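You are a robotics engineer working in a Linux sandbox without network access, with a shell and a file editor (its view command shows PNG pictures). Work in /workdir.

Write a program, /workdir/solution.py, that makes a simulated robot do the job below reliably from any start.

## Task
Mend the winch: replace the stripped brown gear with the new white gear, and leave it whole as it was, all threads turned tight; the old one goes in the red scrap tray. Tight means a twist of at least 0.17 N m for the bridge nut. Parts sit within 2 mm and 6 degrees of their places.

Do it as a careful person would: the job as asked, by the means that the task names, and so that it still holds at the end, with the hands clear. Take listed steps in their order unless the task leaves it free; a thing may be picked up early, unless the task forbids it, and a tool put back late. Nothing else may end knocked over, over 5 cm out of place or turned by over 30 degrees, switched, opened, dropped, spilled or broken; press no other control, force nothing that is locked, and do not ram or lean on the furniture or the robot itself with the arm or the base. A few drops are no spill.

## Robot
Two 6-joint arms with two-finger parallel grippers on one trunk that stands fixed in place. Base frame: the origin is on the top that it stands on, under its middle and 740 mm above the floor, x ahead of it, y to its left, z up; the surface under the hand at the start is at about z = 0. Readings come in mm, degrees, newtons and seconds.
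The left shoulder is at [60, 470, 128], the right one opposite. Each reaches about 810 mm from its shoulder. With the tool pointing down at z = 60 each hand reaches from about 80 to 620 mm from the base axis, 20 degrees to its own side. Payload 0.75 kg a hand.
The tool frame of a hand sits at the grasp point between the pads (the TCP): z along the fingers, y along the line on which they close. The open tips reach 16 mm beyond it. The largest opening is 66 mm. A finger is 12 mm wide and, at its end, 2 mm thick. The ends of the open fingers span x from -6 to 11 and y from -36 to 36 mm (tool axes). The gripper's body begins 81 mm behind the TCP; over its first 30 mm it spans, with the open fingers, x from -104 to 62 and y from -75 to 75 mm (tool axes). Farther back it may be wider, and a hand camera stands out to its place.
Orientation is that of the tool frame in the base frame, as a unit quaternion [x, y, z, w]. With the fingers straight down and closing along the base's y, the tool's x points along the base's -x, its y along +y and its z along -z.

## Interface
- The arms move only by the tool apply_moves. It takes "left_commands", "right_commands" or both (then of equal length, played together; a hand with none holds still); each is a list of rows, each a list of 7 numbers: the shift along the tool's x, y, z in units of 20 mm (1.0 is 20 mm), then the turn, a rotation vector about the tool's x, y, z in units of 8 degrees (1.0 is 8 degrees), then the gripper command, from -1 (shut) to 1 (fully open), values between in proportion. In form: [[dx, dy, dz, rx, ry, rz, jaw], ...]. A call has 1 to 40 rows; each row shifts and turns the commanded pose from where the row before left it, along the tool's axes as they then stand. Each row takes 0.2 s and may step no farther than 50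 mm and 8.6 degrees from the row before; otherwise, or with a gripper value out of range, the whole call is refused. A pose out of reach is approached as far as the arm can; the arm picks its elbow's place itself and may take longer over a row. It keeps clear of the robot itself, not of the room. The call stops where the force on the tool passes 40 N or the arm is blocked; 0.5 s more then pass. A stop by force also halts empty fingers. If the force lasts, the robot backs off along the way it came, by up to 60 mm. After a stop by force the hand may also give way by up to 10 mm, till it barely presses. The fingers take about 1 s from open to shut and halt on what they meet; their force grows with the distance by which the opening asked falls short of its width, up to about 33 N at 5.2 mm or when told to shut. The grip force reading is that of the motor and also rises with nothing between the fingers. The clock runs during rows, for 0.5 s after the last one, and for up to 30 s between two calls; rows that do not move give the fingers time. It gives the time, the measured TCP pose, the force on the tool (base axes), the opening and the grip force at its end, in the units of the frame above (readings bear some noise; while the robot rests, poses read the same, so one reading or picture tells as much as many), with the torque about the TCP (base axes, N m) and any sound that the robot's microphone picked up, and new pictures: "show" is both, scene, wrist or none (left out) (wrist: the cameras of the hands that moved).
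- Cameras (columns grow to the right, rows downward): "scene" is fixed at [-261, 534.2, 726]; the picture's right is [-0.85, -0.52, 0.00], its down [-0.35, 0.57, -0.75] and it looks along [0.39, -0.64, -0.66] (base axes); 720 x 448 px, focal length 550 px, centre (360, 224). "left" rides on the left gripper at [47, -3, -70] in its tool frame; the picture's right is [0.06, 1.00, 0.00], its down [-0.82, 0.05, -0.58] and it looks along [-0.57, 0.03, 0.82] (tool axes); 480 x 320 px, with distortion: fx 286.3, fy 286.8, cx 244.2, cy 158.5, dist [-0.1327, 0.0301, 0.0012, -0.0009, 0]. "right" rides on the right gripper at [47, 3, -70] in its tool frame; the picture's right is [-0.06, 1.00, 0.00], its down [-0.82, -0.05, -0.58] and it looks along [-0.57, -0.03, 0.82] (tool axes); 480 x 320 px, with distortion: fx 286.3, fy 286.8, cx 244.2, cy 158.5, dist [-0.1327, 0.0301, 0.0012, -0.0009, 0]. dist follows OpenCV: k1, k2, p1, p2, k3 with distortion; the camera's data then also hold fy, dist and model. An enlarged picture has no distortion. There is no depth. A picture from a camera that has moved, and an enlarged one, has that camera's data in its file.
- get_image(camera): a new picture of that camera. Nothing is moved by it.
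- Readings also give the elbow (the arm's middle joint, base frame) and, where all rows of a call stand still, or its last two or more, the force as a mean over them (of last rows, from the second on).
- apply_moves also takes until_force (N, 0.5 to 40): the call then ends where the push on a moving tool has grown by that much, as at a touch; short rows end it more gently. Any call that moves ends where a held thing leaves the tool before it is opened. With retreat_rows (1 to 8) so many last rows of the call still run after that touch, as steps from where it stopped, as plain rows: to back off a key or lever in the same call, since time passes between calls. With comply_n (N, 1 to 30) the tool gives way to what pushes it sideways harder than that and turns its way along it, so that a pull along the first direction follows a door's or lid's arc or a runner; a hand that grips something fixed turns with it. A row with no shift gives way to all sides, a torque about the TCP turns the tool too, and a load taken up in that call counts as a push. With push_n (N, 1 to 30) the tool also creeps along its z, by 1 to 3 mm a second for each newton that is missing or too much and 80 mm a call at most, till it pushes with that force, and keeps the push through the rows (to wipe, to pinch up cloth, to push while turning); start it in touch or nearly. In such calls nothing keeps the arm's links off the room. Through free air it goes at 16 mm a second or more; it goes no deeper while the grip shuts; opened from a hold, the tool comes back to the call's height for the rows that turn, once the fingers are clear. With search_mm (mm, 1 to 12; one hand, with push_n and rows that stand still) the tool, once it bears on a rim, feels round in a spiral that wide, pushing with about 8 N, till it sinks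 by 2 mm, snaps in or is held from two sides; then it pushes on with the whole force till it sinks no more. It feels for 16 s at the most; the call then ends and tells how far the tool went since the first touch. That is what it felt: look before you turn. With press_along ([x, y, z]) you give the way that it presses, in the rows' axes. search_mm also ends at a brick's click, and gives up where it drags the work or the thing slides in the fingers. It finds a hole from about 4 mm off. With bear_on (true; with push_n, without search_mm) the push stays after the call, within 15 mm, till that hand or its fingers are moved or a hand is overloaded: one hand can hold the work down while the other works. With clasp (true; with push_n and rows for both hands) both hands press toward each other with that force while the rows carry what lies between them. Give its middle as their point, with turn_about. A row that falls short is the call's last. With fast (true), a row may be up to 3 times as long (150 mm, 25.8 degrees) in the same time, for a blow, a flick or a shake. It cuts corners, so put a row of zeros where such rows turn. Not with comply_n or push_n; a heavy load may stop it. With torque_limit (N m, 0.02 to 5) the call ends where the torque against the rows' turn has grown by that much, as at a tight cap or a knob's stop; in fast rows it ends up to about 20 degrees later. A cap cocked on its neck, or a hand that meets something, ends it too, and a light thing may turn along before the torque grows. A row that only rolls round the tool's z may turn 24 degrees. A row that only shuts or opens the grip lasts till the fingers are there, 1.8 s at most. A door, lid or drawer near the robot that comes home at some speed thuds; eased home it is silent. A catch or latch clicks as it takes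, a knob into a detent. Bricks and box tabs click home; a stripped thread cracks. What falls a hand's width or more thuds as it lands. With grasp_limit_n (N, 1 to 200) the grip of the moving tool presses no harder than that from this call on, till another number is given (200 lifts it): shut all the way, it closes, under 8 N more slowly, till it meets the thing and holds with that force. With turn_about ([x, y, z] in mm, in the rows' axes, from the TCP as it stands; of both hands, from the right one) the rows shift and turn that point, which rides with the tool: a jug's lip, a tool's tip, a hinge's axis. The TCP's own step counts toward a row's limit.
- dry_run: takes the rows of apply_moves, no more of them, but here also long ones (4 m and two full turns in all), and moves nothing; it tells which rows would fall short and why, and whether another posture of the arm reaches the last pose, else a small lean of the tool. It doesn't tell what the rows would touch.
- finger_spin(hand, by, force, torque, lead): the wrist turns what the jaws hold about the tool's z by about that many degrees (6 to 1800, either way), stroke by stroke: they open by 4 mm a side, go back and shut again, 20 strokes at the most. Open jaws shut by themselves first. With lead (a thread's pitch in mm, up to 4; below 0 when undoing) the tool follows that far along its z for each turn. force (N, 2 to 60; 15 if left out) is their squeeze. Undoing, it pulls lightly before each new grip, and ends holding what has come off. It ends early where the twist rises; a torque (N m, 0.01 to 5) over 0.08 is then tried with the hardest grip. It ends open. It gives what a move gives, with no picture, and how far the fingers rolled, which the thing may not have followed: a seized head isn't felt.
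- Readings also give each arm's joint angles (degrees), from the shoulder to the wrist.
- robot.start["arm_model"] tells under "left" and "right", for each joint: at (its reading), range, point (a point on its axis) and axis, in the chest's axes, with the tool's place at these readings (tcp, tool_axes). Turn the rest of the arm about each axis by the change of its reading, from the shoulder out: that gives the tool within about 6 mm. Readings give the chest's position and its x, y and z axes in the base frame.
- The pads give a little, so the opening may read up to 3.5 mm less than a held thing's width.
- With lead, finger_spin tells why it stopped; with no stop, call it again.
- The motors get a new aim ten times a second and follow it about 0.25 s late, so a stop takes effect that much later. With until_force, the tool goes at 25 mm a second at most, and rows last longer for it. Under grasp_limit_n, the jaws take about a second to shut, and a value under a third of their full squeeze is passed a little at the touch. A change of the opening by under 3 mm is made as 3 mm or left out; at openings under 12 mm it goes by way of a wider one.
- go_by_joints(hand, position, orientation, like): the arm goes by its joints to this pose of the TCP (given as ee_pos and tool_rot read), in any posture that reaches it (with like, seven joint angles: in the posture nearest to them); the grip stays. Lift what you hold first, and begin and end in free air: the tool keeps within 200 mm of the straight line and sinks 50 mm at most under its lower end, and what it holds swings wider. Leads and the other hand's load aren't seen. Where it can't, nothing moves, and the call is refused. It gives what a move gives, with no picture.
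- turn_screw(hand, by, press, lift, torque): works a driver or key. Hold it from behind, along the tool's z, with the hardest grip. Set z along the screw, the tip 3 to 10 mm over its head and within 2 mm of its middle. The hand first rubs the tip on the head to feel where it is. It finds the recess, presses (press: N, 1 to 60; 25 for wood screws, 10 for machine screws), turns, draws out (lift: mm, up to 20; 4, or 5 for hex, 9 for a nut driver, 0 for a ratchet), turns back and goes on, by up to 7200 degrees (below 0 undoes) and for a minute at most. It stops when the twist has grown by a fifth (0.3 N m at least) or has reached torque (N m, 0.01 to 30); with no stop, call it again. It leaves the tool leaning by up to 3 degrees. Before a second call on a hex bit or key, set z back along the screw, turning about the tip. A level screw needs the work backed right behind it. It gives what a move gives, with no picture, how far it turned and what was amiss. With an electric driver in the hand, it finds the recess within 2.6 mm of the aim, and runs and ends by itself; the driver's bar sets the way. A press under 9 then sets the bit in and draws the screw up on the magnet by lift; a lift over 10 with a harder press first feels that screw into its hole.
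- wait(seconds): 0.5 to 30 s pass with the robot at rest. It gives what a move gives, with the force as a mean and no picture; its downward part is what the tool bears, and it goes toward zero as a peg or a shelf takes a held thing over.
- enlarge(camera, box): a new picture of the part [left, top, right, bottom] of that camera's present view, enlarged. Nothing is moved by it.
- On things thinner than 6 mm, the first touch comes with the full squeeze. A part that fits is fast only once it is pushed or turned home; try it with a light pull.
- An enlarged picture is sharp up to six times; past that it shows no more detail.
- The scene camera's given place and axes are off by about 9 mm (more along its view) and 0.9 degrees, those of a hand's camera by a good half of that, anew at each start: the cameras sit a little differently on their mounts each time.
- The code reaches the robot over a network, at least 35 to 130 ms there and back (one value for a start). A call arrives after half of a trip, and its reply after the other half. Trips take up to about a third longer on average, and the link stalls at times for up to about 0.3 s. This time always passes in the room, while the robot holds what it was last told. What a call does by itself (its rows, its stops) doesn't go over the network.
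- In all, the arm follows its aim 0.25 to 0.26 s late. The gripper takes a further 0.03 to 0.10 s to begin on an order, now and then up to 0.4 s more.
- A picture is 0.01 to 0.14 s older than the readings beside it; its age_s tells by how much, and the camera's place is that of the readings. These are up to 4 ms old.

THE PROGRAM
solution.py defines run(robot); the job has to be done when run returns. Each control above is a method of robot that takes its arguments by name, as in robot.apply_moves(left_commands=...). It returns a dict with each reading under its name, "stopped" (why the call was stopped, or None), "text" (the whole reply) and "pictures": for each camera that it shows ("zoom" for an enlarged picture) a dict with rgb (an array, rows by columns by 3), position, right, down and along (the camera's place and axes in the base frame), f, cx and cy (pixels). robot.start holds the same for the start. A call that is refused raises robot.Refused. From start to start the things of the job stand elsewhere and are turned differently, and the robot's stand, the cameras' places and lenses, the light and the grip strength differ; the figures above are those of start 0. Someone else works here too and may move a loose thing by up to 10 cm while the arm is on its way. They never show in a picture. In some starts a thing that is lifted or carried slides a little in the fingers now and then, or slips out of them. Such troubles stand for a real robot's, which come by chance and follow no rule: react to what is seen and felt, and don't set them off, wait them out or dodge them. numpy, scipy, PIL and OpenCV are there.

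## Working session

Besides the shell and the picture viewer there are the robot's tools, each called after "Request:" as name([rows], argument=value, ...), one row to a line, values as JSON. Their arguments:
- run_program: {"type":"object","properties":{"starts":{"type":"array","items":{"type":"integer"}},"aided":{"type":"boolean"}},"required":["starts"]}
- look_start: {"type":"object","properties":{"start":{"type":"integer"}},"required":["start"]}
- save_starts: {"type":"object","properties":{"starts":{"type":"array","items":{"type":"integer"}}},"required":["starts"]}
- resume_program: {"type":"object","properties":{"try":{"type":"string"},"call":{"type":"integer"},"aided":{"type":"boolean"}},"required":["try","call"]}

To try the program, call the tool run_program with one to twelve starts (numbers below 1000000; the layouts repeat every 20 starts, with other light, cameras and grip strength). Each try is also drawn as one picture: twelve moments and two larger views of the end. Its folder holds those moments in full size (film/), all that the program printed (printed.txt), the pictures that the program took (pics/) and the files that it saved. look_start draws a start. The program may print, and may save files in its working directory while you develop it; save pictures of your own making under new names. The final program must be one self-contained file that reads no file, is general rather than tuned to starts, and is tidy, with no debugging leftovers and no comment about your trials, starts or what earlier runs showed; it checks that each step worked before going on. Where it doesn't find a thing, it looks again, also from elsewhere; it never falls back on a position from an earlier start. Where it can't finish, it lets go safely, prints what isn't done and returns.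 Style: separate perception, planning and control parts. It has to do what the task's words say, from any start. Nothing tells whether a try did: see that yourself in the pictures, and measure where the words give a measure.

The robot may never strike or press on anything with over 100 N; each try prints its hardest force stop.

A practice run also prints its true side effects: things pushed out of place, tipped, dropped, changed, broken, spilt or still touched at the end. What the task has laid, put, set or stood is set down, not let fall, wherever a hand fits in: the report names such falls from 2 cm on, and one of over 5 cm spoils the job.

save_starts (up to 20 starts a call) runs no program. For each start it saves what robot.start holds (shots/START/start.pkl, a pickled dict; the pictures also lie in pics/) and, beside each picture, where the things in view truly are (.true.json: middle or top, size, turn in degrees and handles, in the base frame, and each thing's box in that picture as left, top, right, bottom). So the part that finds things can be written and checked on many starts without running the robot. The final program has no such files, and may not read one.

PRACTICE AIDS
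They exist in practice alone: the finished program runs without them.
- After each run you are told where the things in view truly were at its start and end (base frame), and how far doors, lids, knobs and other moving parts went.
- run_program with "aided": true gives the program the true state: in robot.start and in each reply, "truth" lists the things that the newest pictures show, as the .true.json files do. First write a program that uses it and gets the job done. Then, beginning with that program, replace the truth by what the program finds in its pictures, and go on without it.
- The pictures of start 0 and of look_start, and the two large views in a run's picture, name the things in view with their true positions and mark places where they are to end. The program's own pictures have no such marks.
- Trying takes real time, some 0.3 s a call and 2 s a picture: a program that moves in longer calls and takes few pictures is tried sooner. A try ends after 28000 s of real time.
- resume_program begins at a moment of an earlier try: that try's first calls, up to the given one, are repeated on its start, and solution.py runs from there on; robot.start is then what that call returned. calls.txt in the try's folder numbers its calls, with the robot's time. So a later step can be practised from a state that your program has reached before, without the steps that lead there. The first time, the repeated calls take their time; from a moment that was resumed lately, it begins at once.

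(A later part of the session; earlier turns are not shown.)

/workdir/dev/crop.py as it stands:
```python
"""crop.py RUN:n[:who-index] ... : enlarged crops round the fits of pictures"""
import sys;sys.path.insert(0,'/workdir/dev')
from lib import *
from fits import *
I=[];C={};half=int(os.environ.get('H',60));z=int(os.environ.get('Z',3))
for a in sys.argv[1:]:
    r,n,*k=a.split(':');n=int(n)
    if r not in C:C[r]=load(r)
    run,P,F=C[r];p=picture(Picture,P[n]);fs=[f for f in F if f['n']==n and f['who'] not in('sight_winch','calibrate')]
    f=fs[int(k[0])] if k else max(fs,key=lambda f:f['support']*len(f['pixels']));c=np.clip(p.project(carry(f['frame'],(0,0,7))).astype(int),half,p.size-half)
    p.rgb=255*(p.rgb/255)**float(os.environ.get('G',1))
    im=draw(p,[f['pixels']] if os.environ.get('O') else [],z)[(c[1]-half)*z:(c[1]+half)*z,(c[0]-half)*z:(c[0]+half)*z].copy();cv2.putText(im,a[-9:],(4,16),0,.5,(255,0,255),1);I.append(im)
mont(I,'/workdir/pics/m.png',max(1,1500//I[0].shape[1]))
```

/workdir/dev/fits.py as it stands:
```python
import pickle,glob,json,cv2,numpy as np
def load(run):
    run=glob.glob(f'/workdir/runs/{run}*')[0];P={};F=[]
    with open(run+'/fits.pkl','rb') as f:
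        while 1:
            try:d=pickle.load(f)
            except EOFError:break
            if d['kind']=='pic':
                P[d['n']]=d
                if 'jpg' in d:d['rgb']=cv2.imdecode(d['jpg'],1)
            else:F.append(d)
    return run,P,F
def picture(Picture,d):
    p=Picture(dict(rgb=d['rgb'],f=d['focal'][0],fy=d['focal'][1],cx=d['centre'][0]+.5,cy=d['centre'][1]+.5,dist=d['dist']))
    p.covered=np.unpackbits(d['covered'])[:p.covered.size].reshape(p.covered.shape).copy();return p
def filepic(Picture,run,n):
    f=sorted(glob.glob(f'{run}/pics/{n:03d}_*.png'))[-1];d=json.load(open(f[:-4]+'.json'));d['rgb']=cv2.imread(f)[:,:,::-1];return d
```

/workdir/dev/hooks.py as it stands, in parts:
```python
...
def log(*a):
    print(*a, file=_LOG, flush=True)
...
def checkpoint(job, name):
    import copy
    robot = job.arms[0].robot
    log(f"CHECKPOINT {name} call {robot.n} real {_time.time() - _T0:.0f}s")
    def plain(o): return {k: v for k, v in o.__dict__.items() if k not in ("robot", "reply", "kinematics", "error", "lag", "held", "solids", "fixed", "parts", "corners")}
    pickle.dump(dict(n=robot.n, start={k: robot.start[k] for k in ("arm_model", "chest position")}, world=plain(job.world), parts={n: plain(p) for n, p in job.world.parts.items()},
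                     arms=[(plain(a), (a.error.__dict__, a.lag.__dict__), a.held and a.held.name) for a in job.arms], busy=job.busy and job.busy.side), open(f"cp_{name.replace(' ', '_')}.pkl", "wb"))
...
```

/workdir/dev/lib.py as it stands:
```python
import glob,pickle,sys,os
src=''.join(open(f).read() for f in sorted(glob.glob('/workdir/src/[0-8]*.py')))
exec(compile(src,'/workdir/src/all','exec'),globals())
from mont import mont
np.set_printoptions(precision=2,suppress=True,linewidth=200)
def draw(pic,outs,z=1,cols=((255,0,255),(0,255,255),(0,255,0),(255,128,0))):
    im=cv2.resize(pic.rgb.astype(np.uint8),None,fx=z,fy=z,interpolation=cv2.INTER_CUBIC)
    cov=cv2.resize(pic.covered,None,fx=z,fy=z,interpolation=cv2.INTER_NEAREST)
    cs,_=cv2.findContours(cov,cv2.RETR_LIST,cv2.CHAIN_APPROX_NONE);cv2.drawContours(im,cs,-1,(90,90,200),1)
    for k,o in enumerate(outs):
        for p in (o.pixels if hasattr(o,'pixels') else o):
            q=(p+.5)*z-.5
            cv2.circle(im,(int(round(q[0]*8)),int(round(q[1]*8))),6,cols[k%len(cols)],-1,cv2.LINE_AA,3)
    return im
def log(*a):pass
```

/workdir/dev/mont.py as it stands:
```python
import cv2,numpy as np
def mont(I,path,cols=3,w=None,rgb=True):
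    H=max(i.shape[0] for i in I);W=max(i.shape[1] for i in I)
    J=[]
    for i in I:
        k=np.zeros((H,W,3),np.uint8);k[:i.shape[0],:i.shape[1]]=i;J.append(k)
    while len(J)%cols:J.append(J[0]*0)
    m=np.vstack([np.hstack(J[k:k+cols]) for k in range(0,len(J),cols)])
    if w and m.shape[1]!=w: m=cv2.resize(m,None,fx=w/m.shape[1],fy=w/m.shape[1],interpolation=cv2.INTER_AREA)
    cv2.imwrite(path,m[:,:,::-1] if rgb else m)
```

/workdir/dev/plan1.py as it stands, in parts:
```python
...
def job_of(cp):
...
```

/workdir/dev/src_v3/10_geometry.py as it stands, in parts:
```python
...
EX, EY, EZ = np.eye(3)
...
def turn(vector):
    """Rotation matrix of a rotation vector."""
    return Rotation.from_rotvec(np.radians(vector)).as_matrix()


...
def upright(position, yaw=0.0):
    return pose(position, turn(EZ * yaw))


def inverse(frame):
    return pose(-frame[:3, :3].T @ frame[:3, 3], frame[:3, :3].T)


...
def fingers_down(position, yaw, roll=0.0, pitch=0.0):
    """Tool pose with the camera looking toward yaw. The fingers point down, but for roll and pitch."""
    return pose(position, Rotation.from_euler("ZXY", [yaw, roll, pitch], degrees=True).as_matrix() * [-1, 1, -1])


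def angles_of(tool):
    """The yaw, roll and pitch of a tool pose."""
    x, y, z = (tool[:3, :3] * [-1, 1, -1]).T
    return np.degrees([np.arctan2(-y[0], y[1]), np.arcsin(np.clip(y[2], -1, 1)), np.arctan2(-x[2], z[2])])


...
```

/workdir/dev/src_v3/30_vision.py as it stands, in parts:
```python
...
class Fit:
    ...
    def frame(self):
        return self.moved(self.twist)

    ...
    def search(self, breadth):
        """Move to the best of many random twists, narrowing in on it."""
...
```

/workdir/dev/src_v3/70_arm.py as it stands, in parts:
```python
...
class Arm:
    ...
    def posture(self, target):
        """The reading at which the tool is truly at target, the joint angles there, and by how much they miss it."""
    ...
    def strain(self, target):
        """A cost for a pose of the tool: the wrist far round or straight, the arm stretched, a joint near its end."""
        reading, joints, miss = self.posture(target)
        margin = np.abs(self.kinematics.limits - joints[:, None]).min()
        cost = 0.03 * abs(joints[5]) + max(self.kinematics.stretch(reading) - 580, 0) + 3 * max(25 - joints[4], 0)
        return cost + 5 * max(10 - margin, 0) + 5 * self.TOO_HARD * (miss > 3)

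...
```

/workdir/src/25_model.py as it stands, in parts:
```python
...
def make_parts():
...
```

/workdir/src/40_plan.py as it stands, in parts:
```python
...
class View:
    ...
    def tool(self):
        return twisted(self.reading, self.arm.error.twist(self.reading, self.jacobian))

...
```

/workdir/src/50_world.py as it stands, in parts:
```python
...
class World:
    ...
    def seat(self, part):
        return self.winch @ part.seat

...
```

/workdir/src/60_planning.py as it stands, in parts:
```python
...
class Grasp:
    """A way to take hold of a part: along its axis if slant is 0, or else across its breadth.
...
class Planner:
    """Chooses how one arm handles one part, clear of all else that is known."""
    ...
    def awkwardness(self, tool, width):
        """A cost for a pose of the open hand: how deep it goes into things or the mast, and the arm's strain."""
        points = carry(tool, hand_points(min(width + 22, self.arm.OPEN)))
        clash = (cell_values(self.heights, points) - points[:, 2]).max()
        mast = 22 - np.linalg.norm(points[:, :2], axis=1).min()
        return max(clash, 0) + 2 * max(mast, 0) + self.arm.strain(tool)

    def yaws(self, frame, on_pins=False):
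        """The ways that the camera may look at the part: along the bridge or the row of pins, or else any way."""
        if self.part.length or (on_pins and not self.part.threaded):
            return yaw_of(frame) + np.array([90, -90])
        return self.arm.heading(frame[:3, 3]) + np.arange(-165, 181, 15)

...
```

View /workdir/pics/m.png

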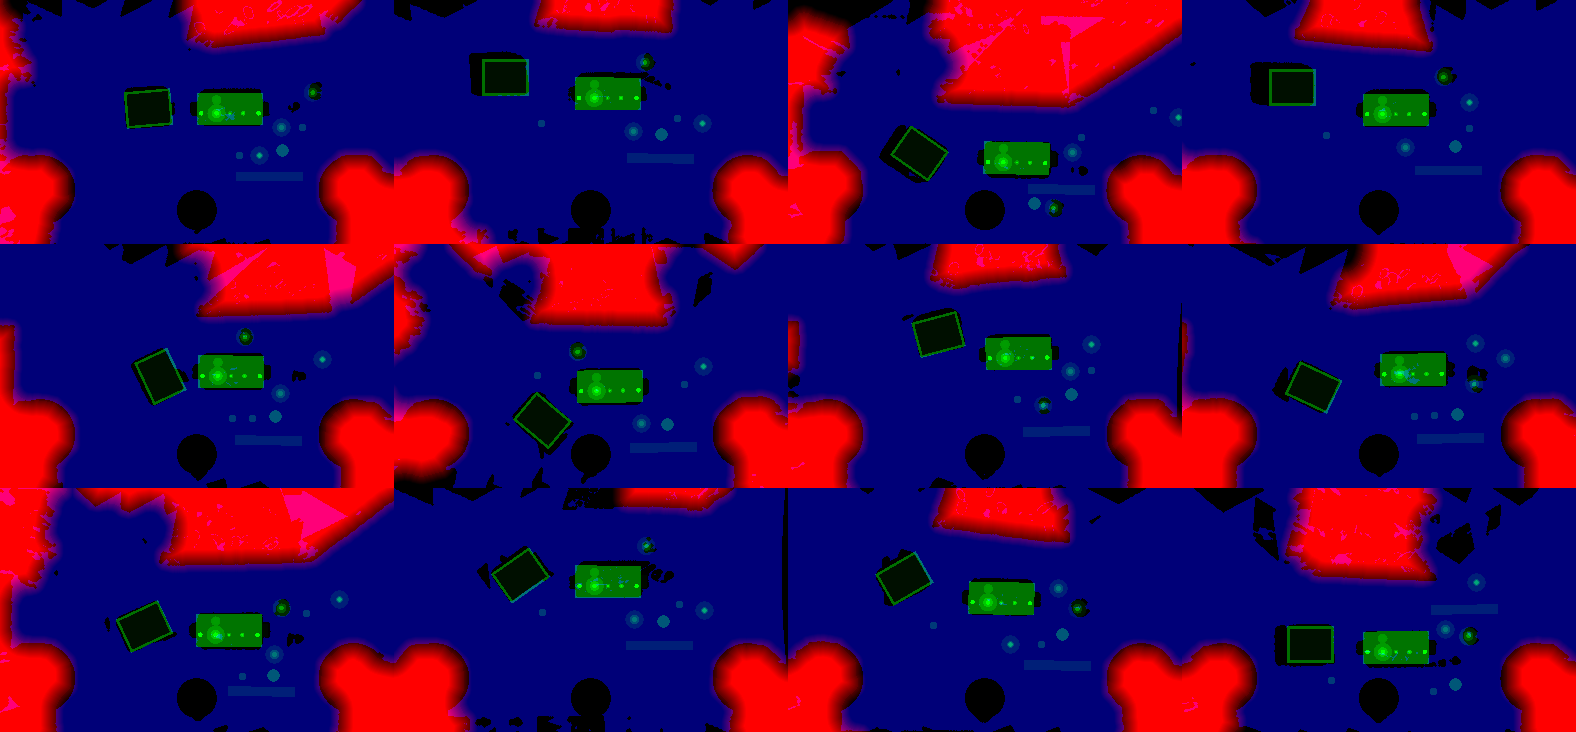

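```bash
cd /workdir; cat > dev/sb.sh <<'E'
#!/bin/bash
# sb.sh RUN PATTERN [lines] [nth]: the log before a setback
f=$(ls -d runs/$1*)/log.txt; n=$(grep -n "SETBACK.*$2" $f | sed -n ${4:-1}p | cut -d: -f1)
head -$n $f | grep -vE "^   places|TRUTH (leaf|red scrap)" | tail -${3:-25} | sed -E 's/ sd \[.*//; s/ +/ /g; s/stopped in row/STOP/; s/\(right hand\)|\(left hand\)//; s/the push on the tool.*//' | cut -c1-170
E
chmod +x dev/sb.sh; dev/sb.sh 031_start133 "go home" 48; echo; dev/sb.sh 031_start135 "come to stand" 16
```

```text
 fit#72 fit_part n=158 sup=0.96 [-0.1 -0.4 -0.3 0.1 0.4 -0. ]
 merit white gear 1.14 [ 454.5 -167.2 0.2] 0.2 -101
 [567] r tool [ 453.6 -165. 63.9] tilt [0.3 0. ] yaw 67.7 lag [-2.4 6.3 3.3 1.3 0.2 0. ] F [0.6 1.7 4.1] M [-0.05 0.15 -0.12] w 35.7 0.2 
 fit#73 sight_winch n=5 sup=0.00 [0. 0. 0. 0. 0. 0.]
 fit#73 fit_part n=158 sup=0.96 [-0.2 -0.1 0.3 0.3 -0.2 0. ]
 merit white gear 1.09 [ 454.4 -166.9 0.5] 0.5 -101
 [569] r tool [ 453.1 -168.2 62.8] tilt [-0.4 0.3] yaw 67.3 lag [-3.2 4.4 1.8 0.9 0.5 -0.3] F [-7.1 -4.8 1.9] M [ 0.15 -0.06 -0.13] w 35.7 0.1 
 fit#74 sight_winch n=6 sup=0.00 [0. 0. 0. 0. 0. 0.]
 fit#74 fit_part n=153 sup=0.90 [ 0.1 0. 0.3 -0.2 -0. 0. ]
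 merit white gear 1.01 [ 454.5 -167. 0.8] 0.3 -101
 [571] r tool [ 454.7 -166.4 64.5] tilt [-0.1 -0.3] yaw 67.4 lag [-2.4 5.5 2.4 1. 0. -0.2] F [-1.2 -0.5 2.8] M [ 0.02 0.08 -0.13] w 35.7 0.0 
 fit#75 sight_winch n=5 sup=0.00 [0. 0. 0. 0. 0. 0.]
 fit#75 fit_part n=158 sup=0.94 [-0.1 0.2 -0.8 0.2 0.1 0. ]
 merit white gear 1.06 [ 454.6 -166.9 -0. ] 0.4 -101
 [573] r tool [ 454.4 -166.5 40. ] tilt [0.1 0. ] yaw 67.5 lag [-1.7 5.2 2.1 0.9 0.1 -0. ] F [2. 1.7 3.2] M [-0.14 0.02 -0.08] w 35.7 0.0 
 miss [ 0. -0.3 0.7]
 TRUTH white gear [453.0, -166.0, 20.0] -134.0 0
 [574] r tool [ 454.5 -166.8 39.6] tilt [0.1 0. ] yaw 67.5 lag [-1.6 4.9 1.7 0.9 0.1 -0. ] F [-1. -0.2 2.9] M [ 0.07 -0.12 -0.1 ] w 12.0 33.1 
== lift white gear
 TRUTH white gear [452.0, -165.0, 30.0] -134.0 0
 [576] r tool [ 454.4 -166.7 49.7] tilt [0.1 0.2] yaw 67.7 lag [ -5.4 0.3 -15.8 -0.3 1.8 0.1] F [ 0.7 0.9 -6.9] M [ 0.04 -0.14 -0.07] w 12.0 33.1 
 fit#76 <genexpr> n=64 sup=0.81 [ 0. -0.3 -0.5 0. 0.1 0. ]
 fit#76 <genexpr> n=65 sup=0.89 [-0.5 -0.2 0.6 -0. 2.1 0. ]
 fit#76 sight_winch n=14 sup=0.43 [-0.3 0.2 0.8 0.2 0.1 -0. ]
== slide_on
== offer 
 TRUTH white gear [335.0, -10.0, 120.0] -111.0 1
 [580] r tool [335.4 -12.1 138.6] tilt [0.4 0.5] yaw 90.2 lag [ 1.3 -0. -4.2 -0.3 0.5 -0.3] F [ 6.6 11.7 2.3] M [-0.15 0.01 -0.05] w 12.0 33.0 
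 fit#77 <genexpr> n=64 sup=0.73 [ 0.1 -0.4 -0.6 0.1 0.1 0. ]
 fit#77 <genexpr> n=64 sup=0.88 [-0.4 -0.3 0.4 0.3 2. 0. ]
 fit#77 sight_winch n=69 sup=0.96 [ 0.2 -0.6 0.6 0.2 0.3 0. ]
 TRUTH white gear [336.0, -11.0, 102.0] -111.0 2
 [581] r tool [336.9 -12.8 120.5] tilt [1.8 0.9] yaw 89.9 lag [ -2.9 2.2 -10.9 -0.8 1.1 0.1] F [10. 17.4 1.5] M [-0.05 0.13 -0.13] w 12.0 32.9 
 fit#78 <genexpr> n=64 sup=0.91 [-0.1 -0.1 0.1 0. -0. 0. ]
 fit#78 <genexpr> n=65 sup=0.89 [-0.1 -0.1 0. 0. -0. 0. ]
 fit#78 sight_winch n=102 sup=0.93 [-0.2 -0.1 0.1 -0. 0.1 0. ]
 TRUTH white gear [336.0, -10.0, 104.0] -111.0 3
 [583] r tool [337. -12.5 122.7] tilt [2.3 0.9] yaw 89.9 lag [ -2.6 2.4 -10.3 -0.4 1.1 0.1] F [10.2 17.6 1.3] M [-0.09 0.11 -0.12] w 12.0 32.7 
 fit#79 <genexpr> n=64 sup=0.89 [-0. -0. -0. 0. -0. 0.]
 fit#79 <genexpr> n=64 sup=0.89 [-0. -0. -0. 0. -0.1 0. ]
 fit#79 sight_winch n=95 sup=0.95 [ 0.1 0.1 0.1 -0. 0.2 0. ]
 TRUTH white gear [336.0, -11.0, 103.0] -111.0 2
 [584] r tool [337.3 -12.9 121. ] tilt [2.2 0.7] yaw 89.9 lag [ 1.4 2. 60.9 1. 0.1 -0.5] F [1.3 3.8 0.9] M [-0.05 -0.05 -0.04] w 12.0 33.0 STOP 2 : the force on the tool 
 fit#80 <genexpr> n=65 sup=0.88 [-0. -0. -0. -0. -0. 0.]
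 fit#80 <genexpr> n=65 sup=0.89 [ 0.1 0. -0.2 0.1 -0.4 -0. ]
 fit#80 sight_winch n=99 sup=0.90 [ 0.3 -0.2 -0.2 -0. 0.1 0. ]
 gap 50.1 [ 0.8 -0.2] 0.2
SETBACK the white gear does not go home

 fit#56 sight_winch n=236 sup=0.91 [-1.2 -0.9 0.3 0.4 -0.5 0.4]
== set_down 
 TRUTH stripped brown gear [159.0, 201.0, 63.0] -69.0 1
 [497] l tool [159.2 200. 100.6] tilt [-0.5 -0.1] yaw -69.4 lag [-3.7 -4.4 4. -0.8 0.2 -0. ] F [-1.1 -1.5 4. ] M [0.13 0. 0.12] w 12.8 32.7 
 fit#57 <genexpr> n=68 sup=0.51 [ 2.1 -0.2 1. 0. 0.1 0. ]
 fit#57 <genexpr> n=72 sup=0.54 [ 1.9 -0.1 -8. -0.5 7.1 0.1]
 fit#57 sight_winch n=7 sup=0.00 [0. 0. 0. 0. 0. 0.]
 TRUTH stripped brown gear [162.0, 202.0, 24.0] -69.0 1
 [500] l tool [161.6 201. 61.6] tilt [ 0. -0.6] yaw -69.5 lag [-4.1 -3.6 3.4 -0.7 0.1 -0.3] F [ 0. -1.6 4.3] M [ 0.13 0.01 -0.01] w 12.8 33.1 
 TRUTH stripped brown gear [162.0, 202.0, 24.0] -69.0 0
 [501] l tool [162.2 200.8 61. ] tilt [-0.3 -0.6] yaw -69.5 lag [-2.2 -3.8 30.6 -1. -0.1 -0.1] F [ 0.7 -2.1 1. ] M [ 0.06 0.09 -0.06] w 12.8 32.9 STOP 3 : the force on th
 TRUTH stripped brown gear [162.0, 202.0, 24.0] -60.0 0
 [502] l tool [161.9 200.2 61.2] tilt [-0.4 -0.6] yaw -69.4 lag [ 0.8 -0.3 28.1 -0.5 -0.2 -0.1] F [-1.5 1.2 -1. ] M [-0.13 -0.09 0.08] w 12.5 32.8 STOP 4 : the force on t
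 TRUTH stripped brown gear [162.0, 202.0, 24.0] -59.0 0
 [503] l tool [162.7 200.1 60.9] tilt [-0.4 -0.8] yaw -69.5 lag [ 0.8 -0.7 27.8 -0.5 -0.5 -0.2] F [0.1 1.6 0.5] M [-0.11 0.04 -0.12] w 12.5 33.0 STOP 4 : the force on the
SETBACK the brown gear does not come to stand where it should
```

```bash
cd /workdir; dev/sb.sh 031_start124 "tipped" 26 | grep -v genexpr; echo; dev/sb.sh 031_start129 "tipped" 17| grep -v genexpr;  echo; dev/sb.sh 031_start129 "tipped" 17 2| grep -v genexpr
```

```text
 fit#133 sight_winch n=13 sup=0.92 [ 0.2 -0.5 -0.5 -0.1 -0. -0.1]
== start_nut far nut 
== offer 
 TRUTH bridge nut1 [286.0, -185.0, 112.0] -84.0 2
 [903] r tool [ 290.8 -183.8 125.1] tilt [-0.2 1.1] yaw 170.9 lag [ 2.1 1.2 5.8 1.2 -0.6 -0.6] F [1.2 1.3 3.9] M [-0.11 0.03 -0.08] w 23.2 32.7 
 fit#134 sight_winch n=294 sup=0.86 [-0. 0.7 -0.2 -0.1 0.2 -0.1]
 TRUTH bridge nut1 [286.0, -185.0, 99.0] -84.0 2
 [905] r tool [ 291.2 -184.4 112.2] tilt [-0.5 1. ] yaw 171.2 lag [-0.1 3.7 5.3 1.2 -0.6 0. ] F [0.6 1.6 4.4] M [-0.06 0.12 -0.1 ] w 23.2 33.0 
 fit#135 sight_winch n=240 sup=0.89 [-0.1 0.5 0.2 -0.1 0. -0. ]
 TRUTH bridge nut1 [286.0, -186.0, 98.0] -84.0 2
 [907] r tool [ 291.3 -185.6 111.2] tilt [-0.5 1.5] yaw 170.9 lag [ 0.5 3. 4.3 1.2 -0.4 -0.1] F [-0.7 -0.8 2. ] M [ 0.07 -0.04 -0.09] w 23.2 32.8 
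 fit#136 sight_winch n=240 sup=0.86 [ 0. -0.4 -0.9 -0.3 0.3 0.3]
 TRUTH bridge nut1 [284.0, -186.0, 95.0] -84.0 8
 [908] r tool [ 290.8 -185.4 108.5] tilt [-0.5 1.5] yaw 171.2 lag [ 3. 1.2 18. 1.1 -0.1 -0.2] F [ 2.5 2.2 -0.5] M [ 0.12 0.11 -0.04] w 23.2 33.0 STOP 4 : the force on the
 fit#137 sight_winch n=218 sup=0.90 [-0.2 0.3 0.3 -0.1 -0.1 -0.1]
 gap 6.7 [-0.2 -0.5] 10.3
SETBACK the far nut has tipped in the fingers

 TRUTH bridge nut1 [187.0, -136.0, 100.0] 142.0 2
 [855] r tool [ 192.3 -142.8 113. ] tilt [-0.8 0.2] yaw -171.7 lag [-1.7 3. 3.6 0.9 -0.1 0.2] F [-1.1 0.2 2.9] M [ 0.01 0.06 -0.11] w 23.3 33.2 
 fit#122 sight_winch n=259 sup=0.86 [ 0.2 0.2 -0.3 -0. 0.3 0.1]
 TRUTH bridge nut1 [186.0, -136.0, 99.0] 142.0 2
 [857] r tool [ 191.8 -142.8 112.6] tilt [-0.3 0.1] yaw -172.2 lag [-1.8 3.3 3.5 1.2 -0.3 -0.2] F [-0.5 2.2 4. ] M [-0.13 0.16 -0.11] w 23.3 32.8 
 fit#123 sight_winch n=259 sup=0.87 [ 0.3 0.4 -0. 0.1 0. 0. ]
 TRUTH bridge nut1 [185.0, -136.0, 94.0] 142.0 6
 [858] r tool [ 191. -143.1 108.3] tilt [-0.5 0.2] yaw -172.1 lag [-0.5 3.1 15.9 1.1 -0.4 -0.4] F [-1.5 -5.1 -2.2] M [0.22 0.03 0.07] w 23.2 32.9 STOP 4 : the force on th
 fit#124 sight_winch n=252 sup=0.85 [-0. 0.2 0.1 -0. -0. -0. ]
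 gap 6.2 [-0.4 0.1] 6.8
SETBACK the far nut has tipped in the fingers

 TRUTH bridge nut1 [187.0, -136.0, 112.0] 142.0 2
 [916] r tool [ 194. -142.4 125.1] tilt [-0.6 0.6] yaw -172.2 lag [-0.6 -1.1 0.7 -0.3 0.3 -0.4] F [ 1.1 -0.3 3.8] M [-0.12 0.02 -0.1 ] w 23.2 33.3 
 fit#135 sight_winch n=300 sup=0.89 [0.4 0.3 0. 0. 0.2 0.1]
 TRUTH bridge nut1 [187.0, -136.0, 100.0] 143.0 2
 [918] r tool [ 193.9 -143.1 113. ] tilt [-0.7 0.3] yaw -171.6 lag [-4.2 -0.4 0.8 -0.3 0.2 0.4] F [-0.1 1.3 3.7] M [-0.09 0.1 -0.15] w 23.2 33.2 
 fit#136 sight_winch n=267 sup=0.88 [-0.3 -0.1 -0.1 0.1 0.1 -0. ]
 TRUTH bridge nut1 [185.0, -136.0, 94.0] 142.0 8
 [920] r tool [ 193.5 -143. 106.6] tilt [-0.6 0.6] yaw -171.8 lag [-3. -0.9 12. -0.2 0.1 0.5] F [-0.5 0. 0.1] M [ 0.2 -0.01 0.05] w 23.2 32.9 STOP 6 : the force on the to
 fit#137 sight_winch n=252 sup=0.89 [ 0.1 -0.1 0.1 0.1 0.2 -0.1]
 gap 5.0 [-0.7 -0.1] 10.9
SETBACK the far nut has tipped in the fingers
```

```bash
cd /workdir; cat > dev/nut2.py <<'E'
import sys;sys.path.insert(0,'/workdir/dev')
from off import *
for r in sorted(sum([glob.glob(f'/workdir/runs/{a}*') for a in sys.argv[1:]],[])):
    r=r.split('/')[-1];run,P,F=load(r);L=open(f'/workdir/runs/{r}/log.txt').read().split('\n')
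    first={};
    for k,f in enumerate(F):first.setdefault(f['n'],k)
    for i,l in enumerate(L):
        if not l.startswith('== start_nut'):continue
        name=l[13:].strip();j=i
        while not L[j].startswith(('   gap','SETBACK')):j+=1
        if L[j].startswith('SETB'):continue
        ns=[int(m.group(1)) for x in L[i:j] for m in [re.match(r'\s+fit#(\d+) sight_winch',x)] if m]
        out=[]
        for n in ns[-2:]:
            f=[f for f in F if f['n']==n and f['who']=='sight_winch'][0];st=f['state']
            side=[s for s,a in st['arms'].items() if a[5]==name][0];a=st['arms'][side]
            rel=inverse(f['frame'])@a[1]   # tool in winch frame
            foot=rel@st['parts'][name][2];seat=make_parts()[name].seat
            y=angles_of(rel)[0];R=turn(-EZ*y)
            out.append((R@(foot[:3,3]-seat[:3,3]),R@foot[:3,2]*57.3,R@(rel[:3,3]-seat[:3,3])))
        tr=[x for x in L[i:j] if 'TRUTH bridge nut' in x][-1].split()[-1]
        nxt=[x for x in L[j:j+14] if x.startswith('SETBACK')]
        print(r[-3:],name[:4],side[0],f'{y:5.0f} n={len(ns)}','pre',out[0][0][:2],out[0][1][:2].round(1),'post',out[1][0],out[1][1][:2].round(1),'tool',(out[1][2]-out[0][2])[:2],'tilt',tr,'FAIL' if nxt else '')
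E
sed -i 's/^import glob,pickle,sys,os/import glob,pickle,sys,os,re/' dev/lib.py; python3 dev/nut2.py 031 | sort -k2,3 | sed 's/  */ /g'
```

```text
124 far r 171 n=4 pre [-0.54 -0.09] [-0. 0.2] post [0.03 0.57 6.57] [10.1 -0.1] tool [0.13 0.57] tilt 8 FAIL
124 far r 171 n=7 pre [ 0.51 -0.02] [0. 0.] post [0.46 0.68 5.43] [-0.1 -0.1] tool [-0.2 0.54] tilt 0 
125 far r 170 n=5 pre [-0.39 -0.02] [ 0.3 -0.1] post [0.4 0.78 4.86] [0.2 0.1] tool [-0.07 0.84] tilt 0 
127 far r 176 n=4 pre [0.36 0.11] [-0.1 -0.5] post [-0.34 -0.63 7.17] [ 0.2 -0.2] tool [-0.31 -0.57] tilt 0 
128 far r 179 n=3 pre [ 0.01 -0.5 ] [ 0.2 -0.1] post [ 0.35 -0.49 6.48] [ 0.1 -0.1] tool [0.18 0.03] tilt 0 
129 far r -172 n=3 pre [-0.24 -0.13] [ 0.3 -0.2] post [ 1.3 -0.31 4.88] [ 0.1 -0. ] tool [ 0.51 -0.06] tilt 0 
129 far r -172 n=3 pre [-0.49 0.33] [ 0.5 -0.1] post [ 0.65 -0.04 4.95] [11. -0.3] tool [ 0.76 -0.19] tilt 8 FAIL
129 far r -173 n=4 pre [ 0.11 -0.04] [0.2 0.1] post [ 0.36 -0.12 6.17] [6.7 0.3] tool [ 0.45 -0.01] tilt 6 FAIL
130 far r 170 n=4 pre [0.1 0.31] [ 0.2 -0.1] post [0.13 0.67 6.49] [0. 0.2] tool [-0.06 0.42] tilt 0 
131 far r 177 n=6 pre [ 0.68 -0.37] [-0.5 -0.1] post [0.66 0.01 5.17] [-0. -0.1] tool [-0.31 0.38] tilt 0 
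132 far r -174 n=7 pre [ 0.13 -0.04] [ 0.1 -0.1] post [-0.02 -0.5 6.38] [-0. 0.] tool [-0.25 -0.31] tilt 0 
133 far r 170 n=4 pre [-0.44 0.09] [-0. 0.1] post [1.54 0.6 4.9 ] [-0.1 -0.3] tool [1.04 0.28] tilt 0 
134 far r 177 n=6 pre [-0.4 -0.34] [-0.6 -0.2] post [-0.08 -0.32 6.16] [-0. -0.2] tool [-0.06 0.03] tilt 0 
135 far r -164 n=5 pre [0.36 0.04] [0.1 0.2] post [ 1.43 -0.01 4.12] [-0. 0.2] tool [-0.3 -0.13] tilt 0 
125 near l 63 n=5 pre [0.27 0.26] [-0.2 -0. ] post [-0.51 0.3 5.04] [-0.3 -0.1] tool [-0.42 0.1 ] tilt 0 
127 near l 57 n=4 pre [0.41 0.08] [ 0. -0.] post [0.62 0.32 5.07] [-0. -0.2] tool [-0.15 0.22] tilt 0 
129 near l 46 n=4 pre [-0.33 0.08] [-0.2 -0.7] post [ 0.3 -0.49 5.13] [-0.3 -0.6] tool [ 0.47 -0.45] tilt 0 
133 near l 62 n=4 pre [-0. -0.29] [-0.3 -0.2] post [-0.64 -0.06 5.76] [-0.4 -0.2] tool [-0.34 0.26] tilt 0 
134 near l 59 n=4 pre [ 0.58 -0.05] [ 0.3 -0.3] post [ 0.61 -0.1 5.39] [ 0.3 -0.3] tool [-0.01 -0.07] tilt 0 
135 near l 50 n=7 pre [-0.39 0.63] [0.2 0.1] post [-0.12 -0.14 4.78] [-0.1 0. ] tool [ 0.12 -0.81] tilt 0 
124 near r -177 n=5 pre [ 0.29 -0.05] [0.2 0.1] post [0.44 0.07 6.19] [ 0.1 -0.1] tool [0.09 0.09] tilt 0 
128 near r -171 n=3 pre [-0.41 -0.22] [ 0.1 -0.1] post [-0.11 -0.3 6.52] [ 0.2 -0.1] tool [-0.26 -0.12] tilt 0 
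130 near r -177 n=5 pre [0.24 0.18] [ 0.1 -0.2] post [0.65 0.57 5.87] [ 0.1 -0.3] tool [0.23 0.24] tilt 0 
131 near r -172 n=6 pre [0.4 0.1] [-0.1 -0.4] post [ 0.67 -0.28 5.91] [-0.1 -0.2] tool [ 0.03 -0.4 ] tilt 0 
132 near r -165 n=4 pre [-0.39 -0.23] [ 0.1 -0.1] post [ 0.35 -0.63 5.81] [-0.1 -0.1] tool [ 0.28 -0.38] tilt 0 
```

```bash
cd /workdir; G=0.6 H=70 Z=3 O=1 python3 dev/crop.py 031_start124:136:0 031_start124:137:1 031_start129:123:0 031_start129:124:1 031_start129:136:0 031_start129:137:1; grep -A3 -E "fit#13[67] " runs/031_start124/log.txt | grep genexpr | cut -c1-100
```

```text
    fit#136 <genexpr> n=51 sup=0.82 [-0.2 -0.1  0.3 -0.   0.   0. ] sd [0.21 0.12 0.35 0.29 0.28 0.5
    fit#136 <genexpr> n=53 sup=0.79 [-0.4 -0.2  0.6  0.  -0.3  0. ] sd [0.31 0.14 0.46 0.79 0.81 1. 
    fit#137 <genexpr> n=52 sup=0.50 [-0.7 -0.2  0.   0.   0.   0. ] sd [0.3  0.13 0.41 0.3  0.29 0.5
    fit#137 <genexpr> n=52 sup=0.81 [-1.4 -0.1  0.3 -0.1 10.6  0. ] sd [0.4  0.14 0.58 0.71 0.72 0.9
```

View /workdir/pics/m.png

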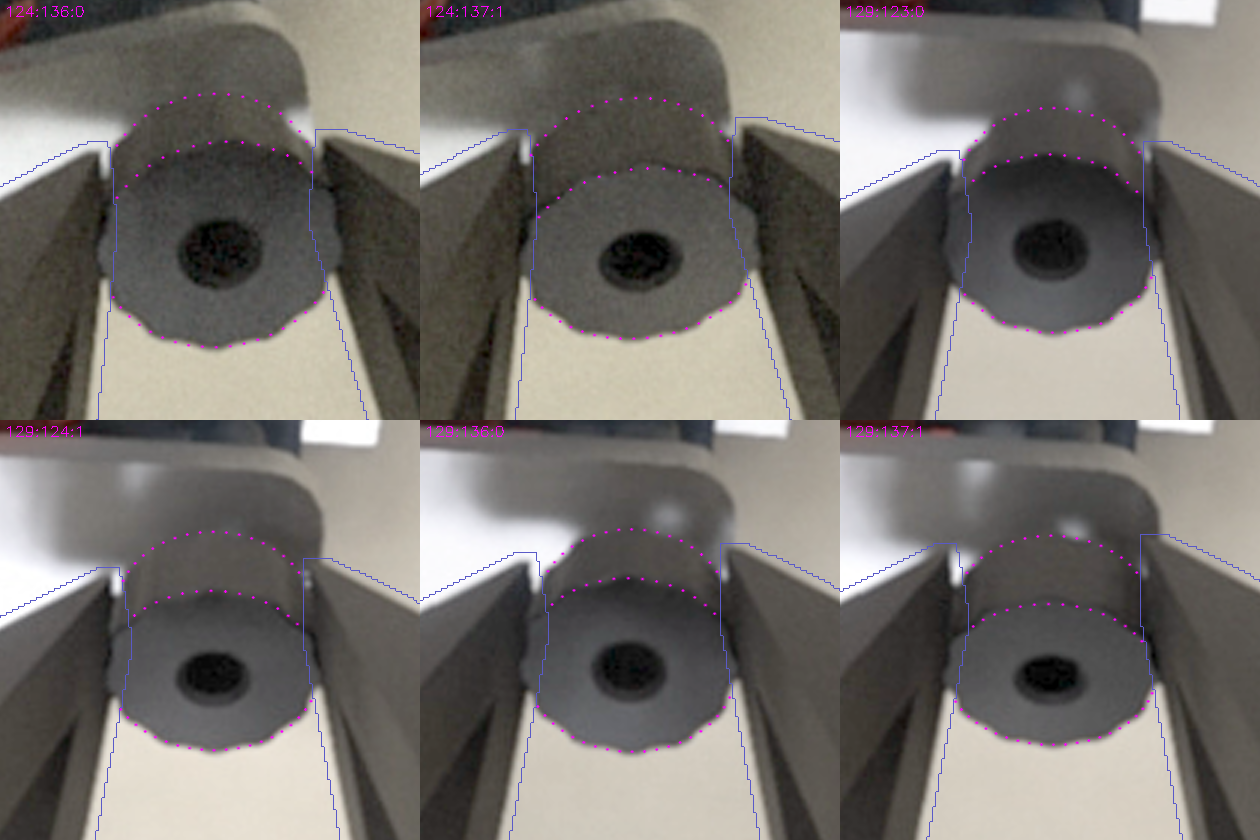

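```bash
cd /workdir; cat > dev/nut3.py <<'E'
import sys,glob,re,numpy as np
O=[]
for r in sorted(sum([glob.glob(f'/workdir/runs/{a}*') for a in sys.argv[1:]],[])):
    try:L=open(r+'/log.txt').read().split('\n')
    except:continue
    H={}
    for l in L:
        m=re.match(r'\s+TRUTH (bridge nut\d) \[(.*)\]',l)
        if m and len(H)<2 and eval(m.group(2))[2]<89:H.setdefault(eval(m.group(2))[:2],1)
    H=np.array(list(H))
    for i,l in enumerate(L):
        if not l.startswith('== start_nut'):continue
        j=i
        while j<len(L)-1 and not L[j].startswith(('   gap','SETBACK')):j+=1
        T=[(np.array(eval(m.group(1))),m.group(2),m.group(3)) for x in L[i:j] for m in [re.match(r'\s+TRUTH bridge nut\d \[(.*)\] (\S+) (\S+)',x)] if m]
        if len(T)<2 or not len(H):continue
        a=[x for x in L[i:j] if re.match(r'  \[\d+\]',x)][-2];yaw=float(re.search(r'yaw (\S+)',a).group(1));side=a.split()[1]
        tl=np.array(re.search(r'tilt \[(.*?)\]',a).group(1).split(),float)
        h=H[np.argmin(np.linalg.norm(H-T[-1][0][:2],axis=1))]
        k=j
        while k<len(L)-1 and not L[k].startswith(('   miss','SETBACK')):k+=1
        O.append((L[k][:7]=='SETBACK',f"{r[-12:-9]}{r[-3:]} {l[13:17]} {side} {yaw:4.0f} pre {(T[-2][0][:2]-h).astype(int)} t{T[-2][2]} rel{(float(T[-2][1])-yaw)%30:3.0f} post {(T[-1][0][:2]-h).astype(int)} z{T[-1][0][2]:.0f} t{T[-1][2]} {L[k][20:40] if L[k][:7]=='SETBACK' else ''}"))
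for f,o in sorted(O,key=lambda o:o[0]):print(o)
E
python3 dev/nut3.py 026 028 029 031 | awk '{printf "%s%s", $0, (NR%2?" | ":"\n")}'
```

```text
026100  l   50 pre [2 1] t16 rel 18 post [2 0] z95 t16  | 026100  r -163 pre [1 1] t2 rel 14 post [0 0] z94 t0 
026102  l   49 pre [0 1] t1 rel 15 post [0 0] z93 t0  | 026102  r -169 pre [1 1] t2 rel 16 post [0 0] z93 t0 
026103  l   52 pre [0 0] t1 rel 16 post [0 0] z94 t0  | 026103  r -178 pre [2 0] t2 rel 16 post [0 0] z93 t0 
026104  r -177 pre [1 0] t2 rel 15 post [0 0] z94 t0  | 026104  r  171 pre [1 0] t2 rel 14 post [0 0] z93 t0 
026105  l   63 pre [1 0] t2 rel 15 post [0 0] z94 t0  | 026105  r  170 pre [-1  1] t1 rel 15 post [0 0] z93 t0 
026106  r  120 pre [2 0] t1 rel 29 post [0 0] z94 t0  | 026106  r -166 pre [ 1 -1] t1 rel 17 post [0 0] z93 t0 
026107  l   58 pre [ 1 -1] t1 rel 15 post [0 0] z94 t0  | 026107  r  176 pre [ 1 -1] t2 rel 15 post [0 0] z94 t0 
026108  r -171 pre [1 0] t0 rel 15 post [0 0] z94 t0  | 026108  r  178 pre [0 0] t2 rel 15 post [0 0] z93 t0 
026109  l   47 pre [ 0 -1] t1 rel 14 post [0 0] z93 t0  | 026109  r -172 pre [ 0 -1] t2 rel 14 post [0 0] z94 t0 
026110  r -176 pre [0 1] t0 rel 16 post [0 0] z94 t0  | 026110  r  171 pre [1 1] t2 rel 29 post [0 0] z93 t0 
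026111  r -172 pre [1 0] t1 rel 15 post [0 0] z94 t0  | 026111  r  177 pre [0 0] t0 rel 14 post [0 0] z94 t0 
028112  r -166 pre [1 0] t2 rel 15 post [0 0] z93 t0  | 028112  r -174 pre [1 0] t1 rel 15 post [0 0] z93 t0 
028114  l   58 pre [0 1] t1 rel 16 post [0 0] z94 t0  | 028114  r  176 pre [1 0] t0 rel 13 post [0 0] z93 t0 
028115  l   50 pre [0 0] t2 rel 23 post [0 0] z94 t0  | 028115  r -163 pre [0 0] t1 rel 14 post [0 0] z94 t0 
028116  l   50 pre [ 0 -1] t2 rel 24 post [0 0] z93 t0  | 028116  r -164 pre [1 0] t2 rel 14 post [0 0] z94 t0 
028117  l   52 pre [0 1] t1 rel 14 post [0 0] z94 t0  | 028117  r -178 pre [1 1] t1 rel 14 post [0 0] z93 t0 
028118  l   52 pre [0 0] t1 rel  3 post [0 0] z94 t0  | 028118  r -178 pre [1 0] t2 rel 15 post [0 0] z94 t0 
028119  l   55 pre [1 0] t1 rel  1 post [0 0] z94 t0  | 028119  r -175 pre [1 0] t1 rel 16 post [0 0] z93 t0 
028120  l   50 pre [ 1 -1] t2 rel  1 post [0 0] z94 t0  | 028120  r -164 pre [0 1] t2 rel 15 post [0 0] z93 t0 
028122  l   49 pre [0 0] t0 rel 14 post [0 0] z94 t0  | 028122  r -169 pre [ 1 -1] t2 rel  4 post [0 0] z93 t0 
028123  l   52 pre [0 0] t1 rel 14 post [0 0] z94 t0  | 028123  r -178 pre [1 0] t3 rel 16 post [0 0] z94 t0 
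029106 near r  120 pre [1 0] t2 rel  2 post [0 0] z94 t0  | 029106 far  r -166 pre [ 0 -1] t0 rel 16 post [0 0] z93 t0 
029112 near r -166 pre [1 0] t2 rel 16 post [0 0] z93 t0  | 029112 far  r -174 pre [1 0] t1 rel 15 post [0 0] z93 t0 
029113 near l   63 pre [0 0] t0 rel 15 post [0 0] z94 t0  | 029113 far  r  170 pre [1 1] t2 rel 26 post [0 0] z93 t0 
031124 near r -177 pre [0 0] t2 rel 15 post [0 0] z93 t0  | 031124 far  r  171 pre [0 0] t2 rel 15 post [0 0] z93 t0 
031125 near l   62 pre [1 0] t1 rel 14 post [0 0] z94 t0  | 031125 far  r  170 pre [1 0] t2 rel 15 post [0 0] z94 t0 
031127 near l   58 pre [0 0] t1 rel 15 post [0 0] z94 t0  | 031127 far  r  175 pre [-1 -1] t1 rel 15 post [0 0] z94 t0 
031128 near r -171 pre [1 0] t2 rel 15 post [0 0] z93 t0  | 031128 far  r  178 pre [1 0] t2 rel 15 post [0 0] z94 t0 
031129 near l   46 pre [-1  0] t1 rel 14 post [0 0] z94 t0  | 031129 far  r -172 pre [2 0] t2 rel 15 post [0 0] z93 t0 
031130 near r -176 pre [0 0] t1 rel 14 post [0 0] z94 t0  | 031130 far  r  171 pre [1 0] t2 rel 14 post [0 0] z93 t0 
031131 near r -171 pre [ 0 -1] t2 rel 14 post [0 0] z94 t0  | 031131 far  r  177 pre [0 0] t2 rel 15 post [0 0] z93 t0 
031132 near r -166 pre [1 0] t1 rel 16 post [0 0] z94 t0  | 031132 far  r -175 pre [ 0 -1] t2 rel 16 post [0 0] z93 t0 
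031133 near l   62 pre [1 0] t1 rel 16 post [0 0] z93 t0  | 031133 far  r  170 pre [2 0] t2 rel 15 post [0 0] z94 t0 
031134 near l   58 pre [ 2 -1] t1 rel 18 post [0 0] z93 t0  | 031134 far  r  176 pre [1 0] t2 rel 16 post [0 0] z94 t0 
031135 near l   50 pre [0 0] t2 rel 16 post [0 0] z94 t0  | 031135 far  r -163 pre [1 0] t1 rel 14 post [0 0] z94 t0 
026100  l   50 pre [0 2] t17 rel 30 post [1 1] z94 t17  does not take its t | 026100  l   50 pre [1 2] t17 rel 29 post [1 1] z94 t18  does not take its t
028112  r -166 pre [2 0] t1 rel 15 post [0 0] z94 t6  does not take its t | 028122  r -169 pre [ 1 -1] t2 rel 16 post [-1 -2] z94 t7 does not take its th
028122  r -168 pre [0 0] t28 rel 12 post [ 0 -1] z96 t28 does not take its th | 028123  r -178 pre [1 1] t2 rel 16 post [0 0] z94 t6 does not take its th
028123  r -178 pre [2 0] t2 rel 15 post [-1  0] z94 t7 does not take its th | 029106 near r  119 pre [ 1 -1] t2 rel 23 post [-2  3] z95 t3  does not take its t
029113 far  r  170 pre [2 0] t2 rel 19 post [0 0] z95 t8 does not take its th | 029113 far  r  170 pre [2 0] t2 rel 14 post [-1 -1] z94 t7 has tipped in the fi
031124 far  r  171 pre [1 0] t2 rel 15 post [-1  0] z95 t8 has tipped in the fi | 031129 far  r -172 pre [1 0] t2 rel 14 post [0 0] z94 t6 has tipped in the fi
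031129 far  r -172 pre [2 0] t2 rel 15 post [0 0] z94 t8 has tipped in the fi | 
```

```bash
cd /workdir; cat > dev/near1.py <<'E'
import sys;sys.path.insert(0,'/workdir/dev')
from plan1 import *
job=job_of(checkpoint('031_start126','setback170'));arm=job.arms[1];w=job.world
print(arm.kinematics.limits.T)
for d in (140,160,180,200,220,240,280):
    o=[]
    for z in (20,60,148):
        t=fingers_down(arm.kinematics.shoulder*[1,1,0]+[d*.7,d*.7,z],45);r,j,m=arm.posture(t);o.append(f'{arm.strain(t):.0f} {j[1:5].round()}')
    print(d,*o,sep=' | ')
p=w.parts['bridge'];p.frame=upright((53.9,-121.5,0),-1);pl=Planner(w,arm,p)
print({n:q.frame[:3,3] for n,q in w.parts.items()})
for yaw in pl.yaws(p.frame):
    print(yaw,[(a,round(pl.awkwardness(Grasp(p,yaw,0,a).tool(),30))) for a in range(-75,76,15)])
E
python3 dev/near1.py
```

```text
[[-175. -104.    2. -175. -105. -175.]
 [ 175.   70.  178.  175.  126.  175.]]
140 | 0 [-27. 159.  -2.  49.] | 0 [-34. 154.  -2.  62.] | 0 [-42. 140.  -2.  83.]
160 | 0 [-22. 156.  -2.  48.] | 0 [-29. 151.  -2.  60.] | 0 [-37. 138.  -2.  81.]
180 | 0 [-17. 152.  -2.  47.] | 0 [-25. 148.  -2.  58.] | 0 [-33. 135.  -2.  79.]
200 | 0 [-13. 149.  -2.  47.] | 0 [-20. 145.  -2.  57.] | 0 [-28. 132.  -2.  78.]
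220 | 0 [-10. 145.  -2.  47.] | 0 [-16. 141.  -2.  57.] | 0 [-24. 129.  -2.  77.]
240 | 0 [ -6. 141.  -2.  47.] | 0 [-12. 138.  -2.  56.] | 0 [-20. 126.  -2.  76.]
280 | 0 [  0. 133.  -2.  48.] | 0 [ -5. 130.  -2.  57.] | 0 [-13. 119.  -2.  75.]
{'drum': array([  18.74, -147.9 ,    0.04]), 'far nut': array([ 218.27, -289.48,   -1.88]), 'near nut': array([ 297.34, -505.21,   -0.96]), 'bridge': array([  53.9, -121.5,    0. ]), 'red gear': array([ 142.2 , -135.25,   51.  ]), 'green gear': array([142.99, -95.25,  41.  ]), 'brown gear': array([143.79, -55.26,  31.  ]), 'white gear': array([   6.72, -206.69,   -0.99])}
89.0 [(-75, 10), (-60, 5), (-45, 20), (-30, 21), (-15, 24), (0, 44), (15, 31), (30, 32), (45, 31), (60, 29), (75, 28)]
-91.0 [(-75, 54), (-60, 49), (-45, 65), (-30, 66), (-15, 66), (0, 52), (15, 46), (30, 55), (45, 78), (60, 78), (75, 77)]
```

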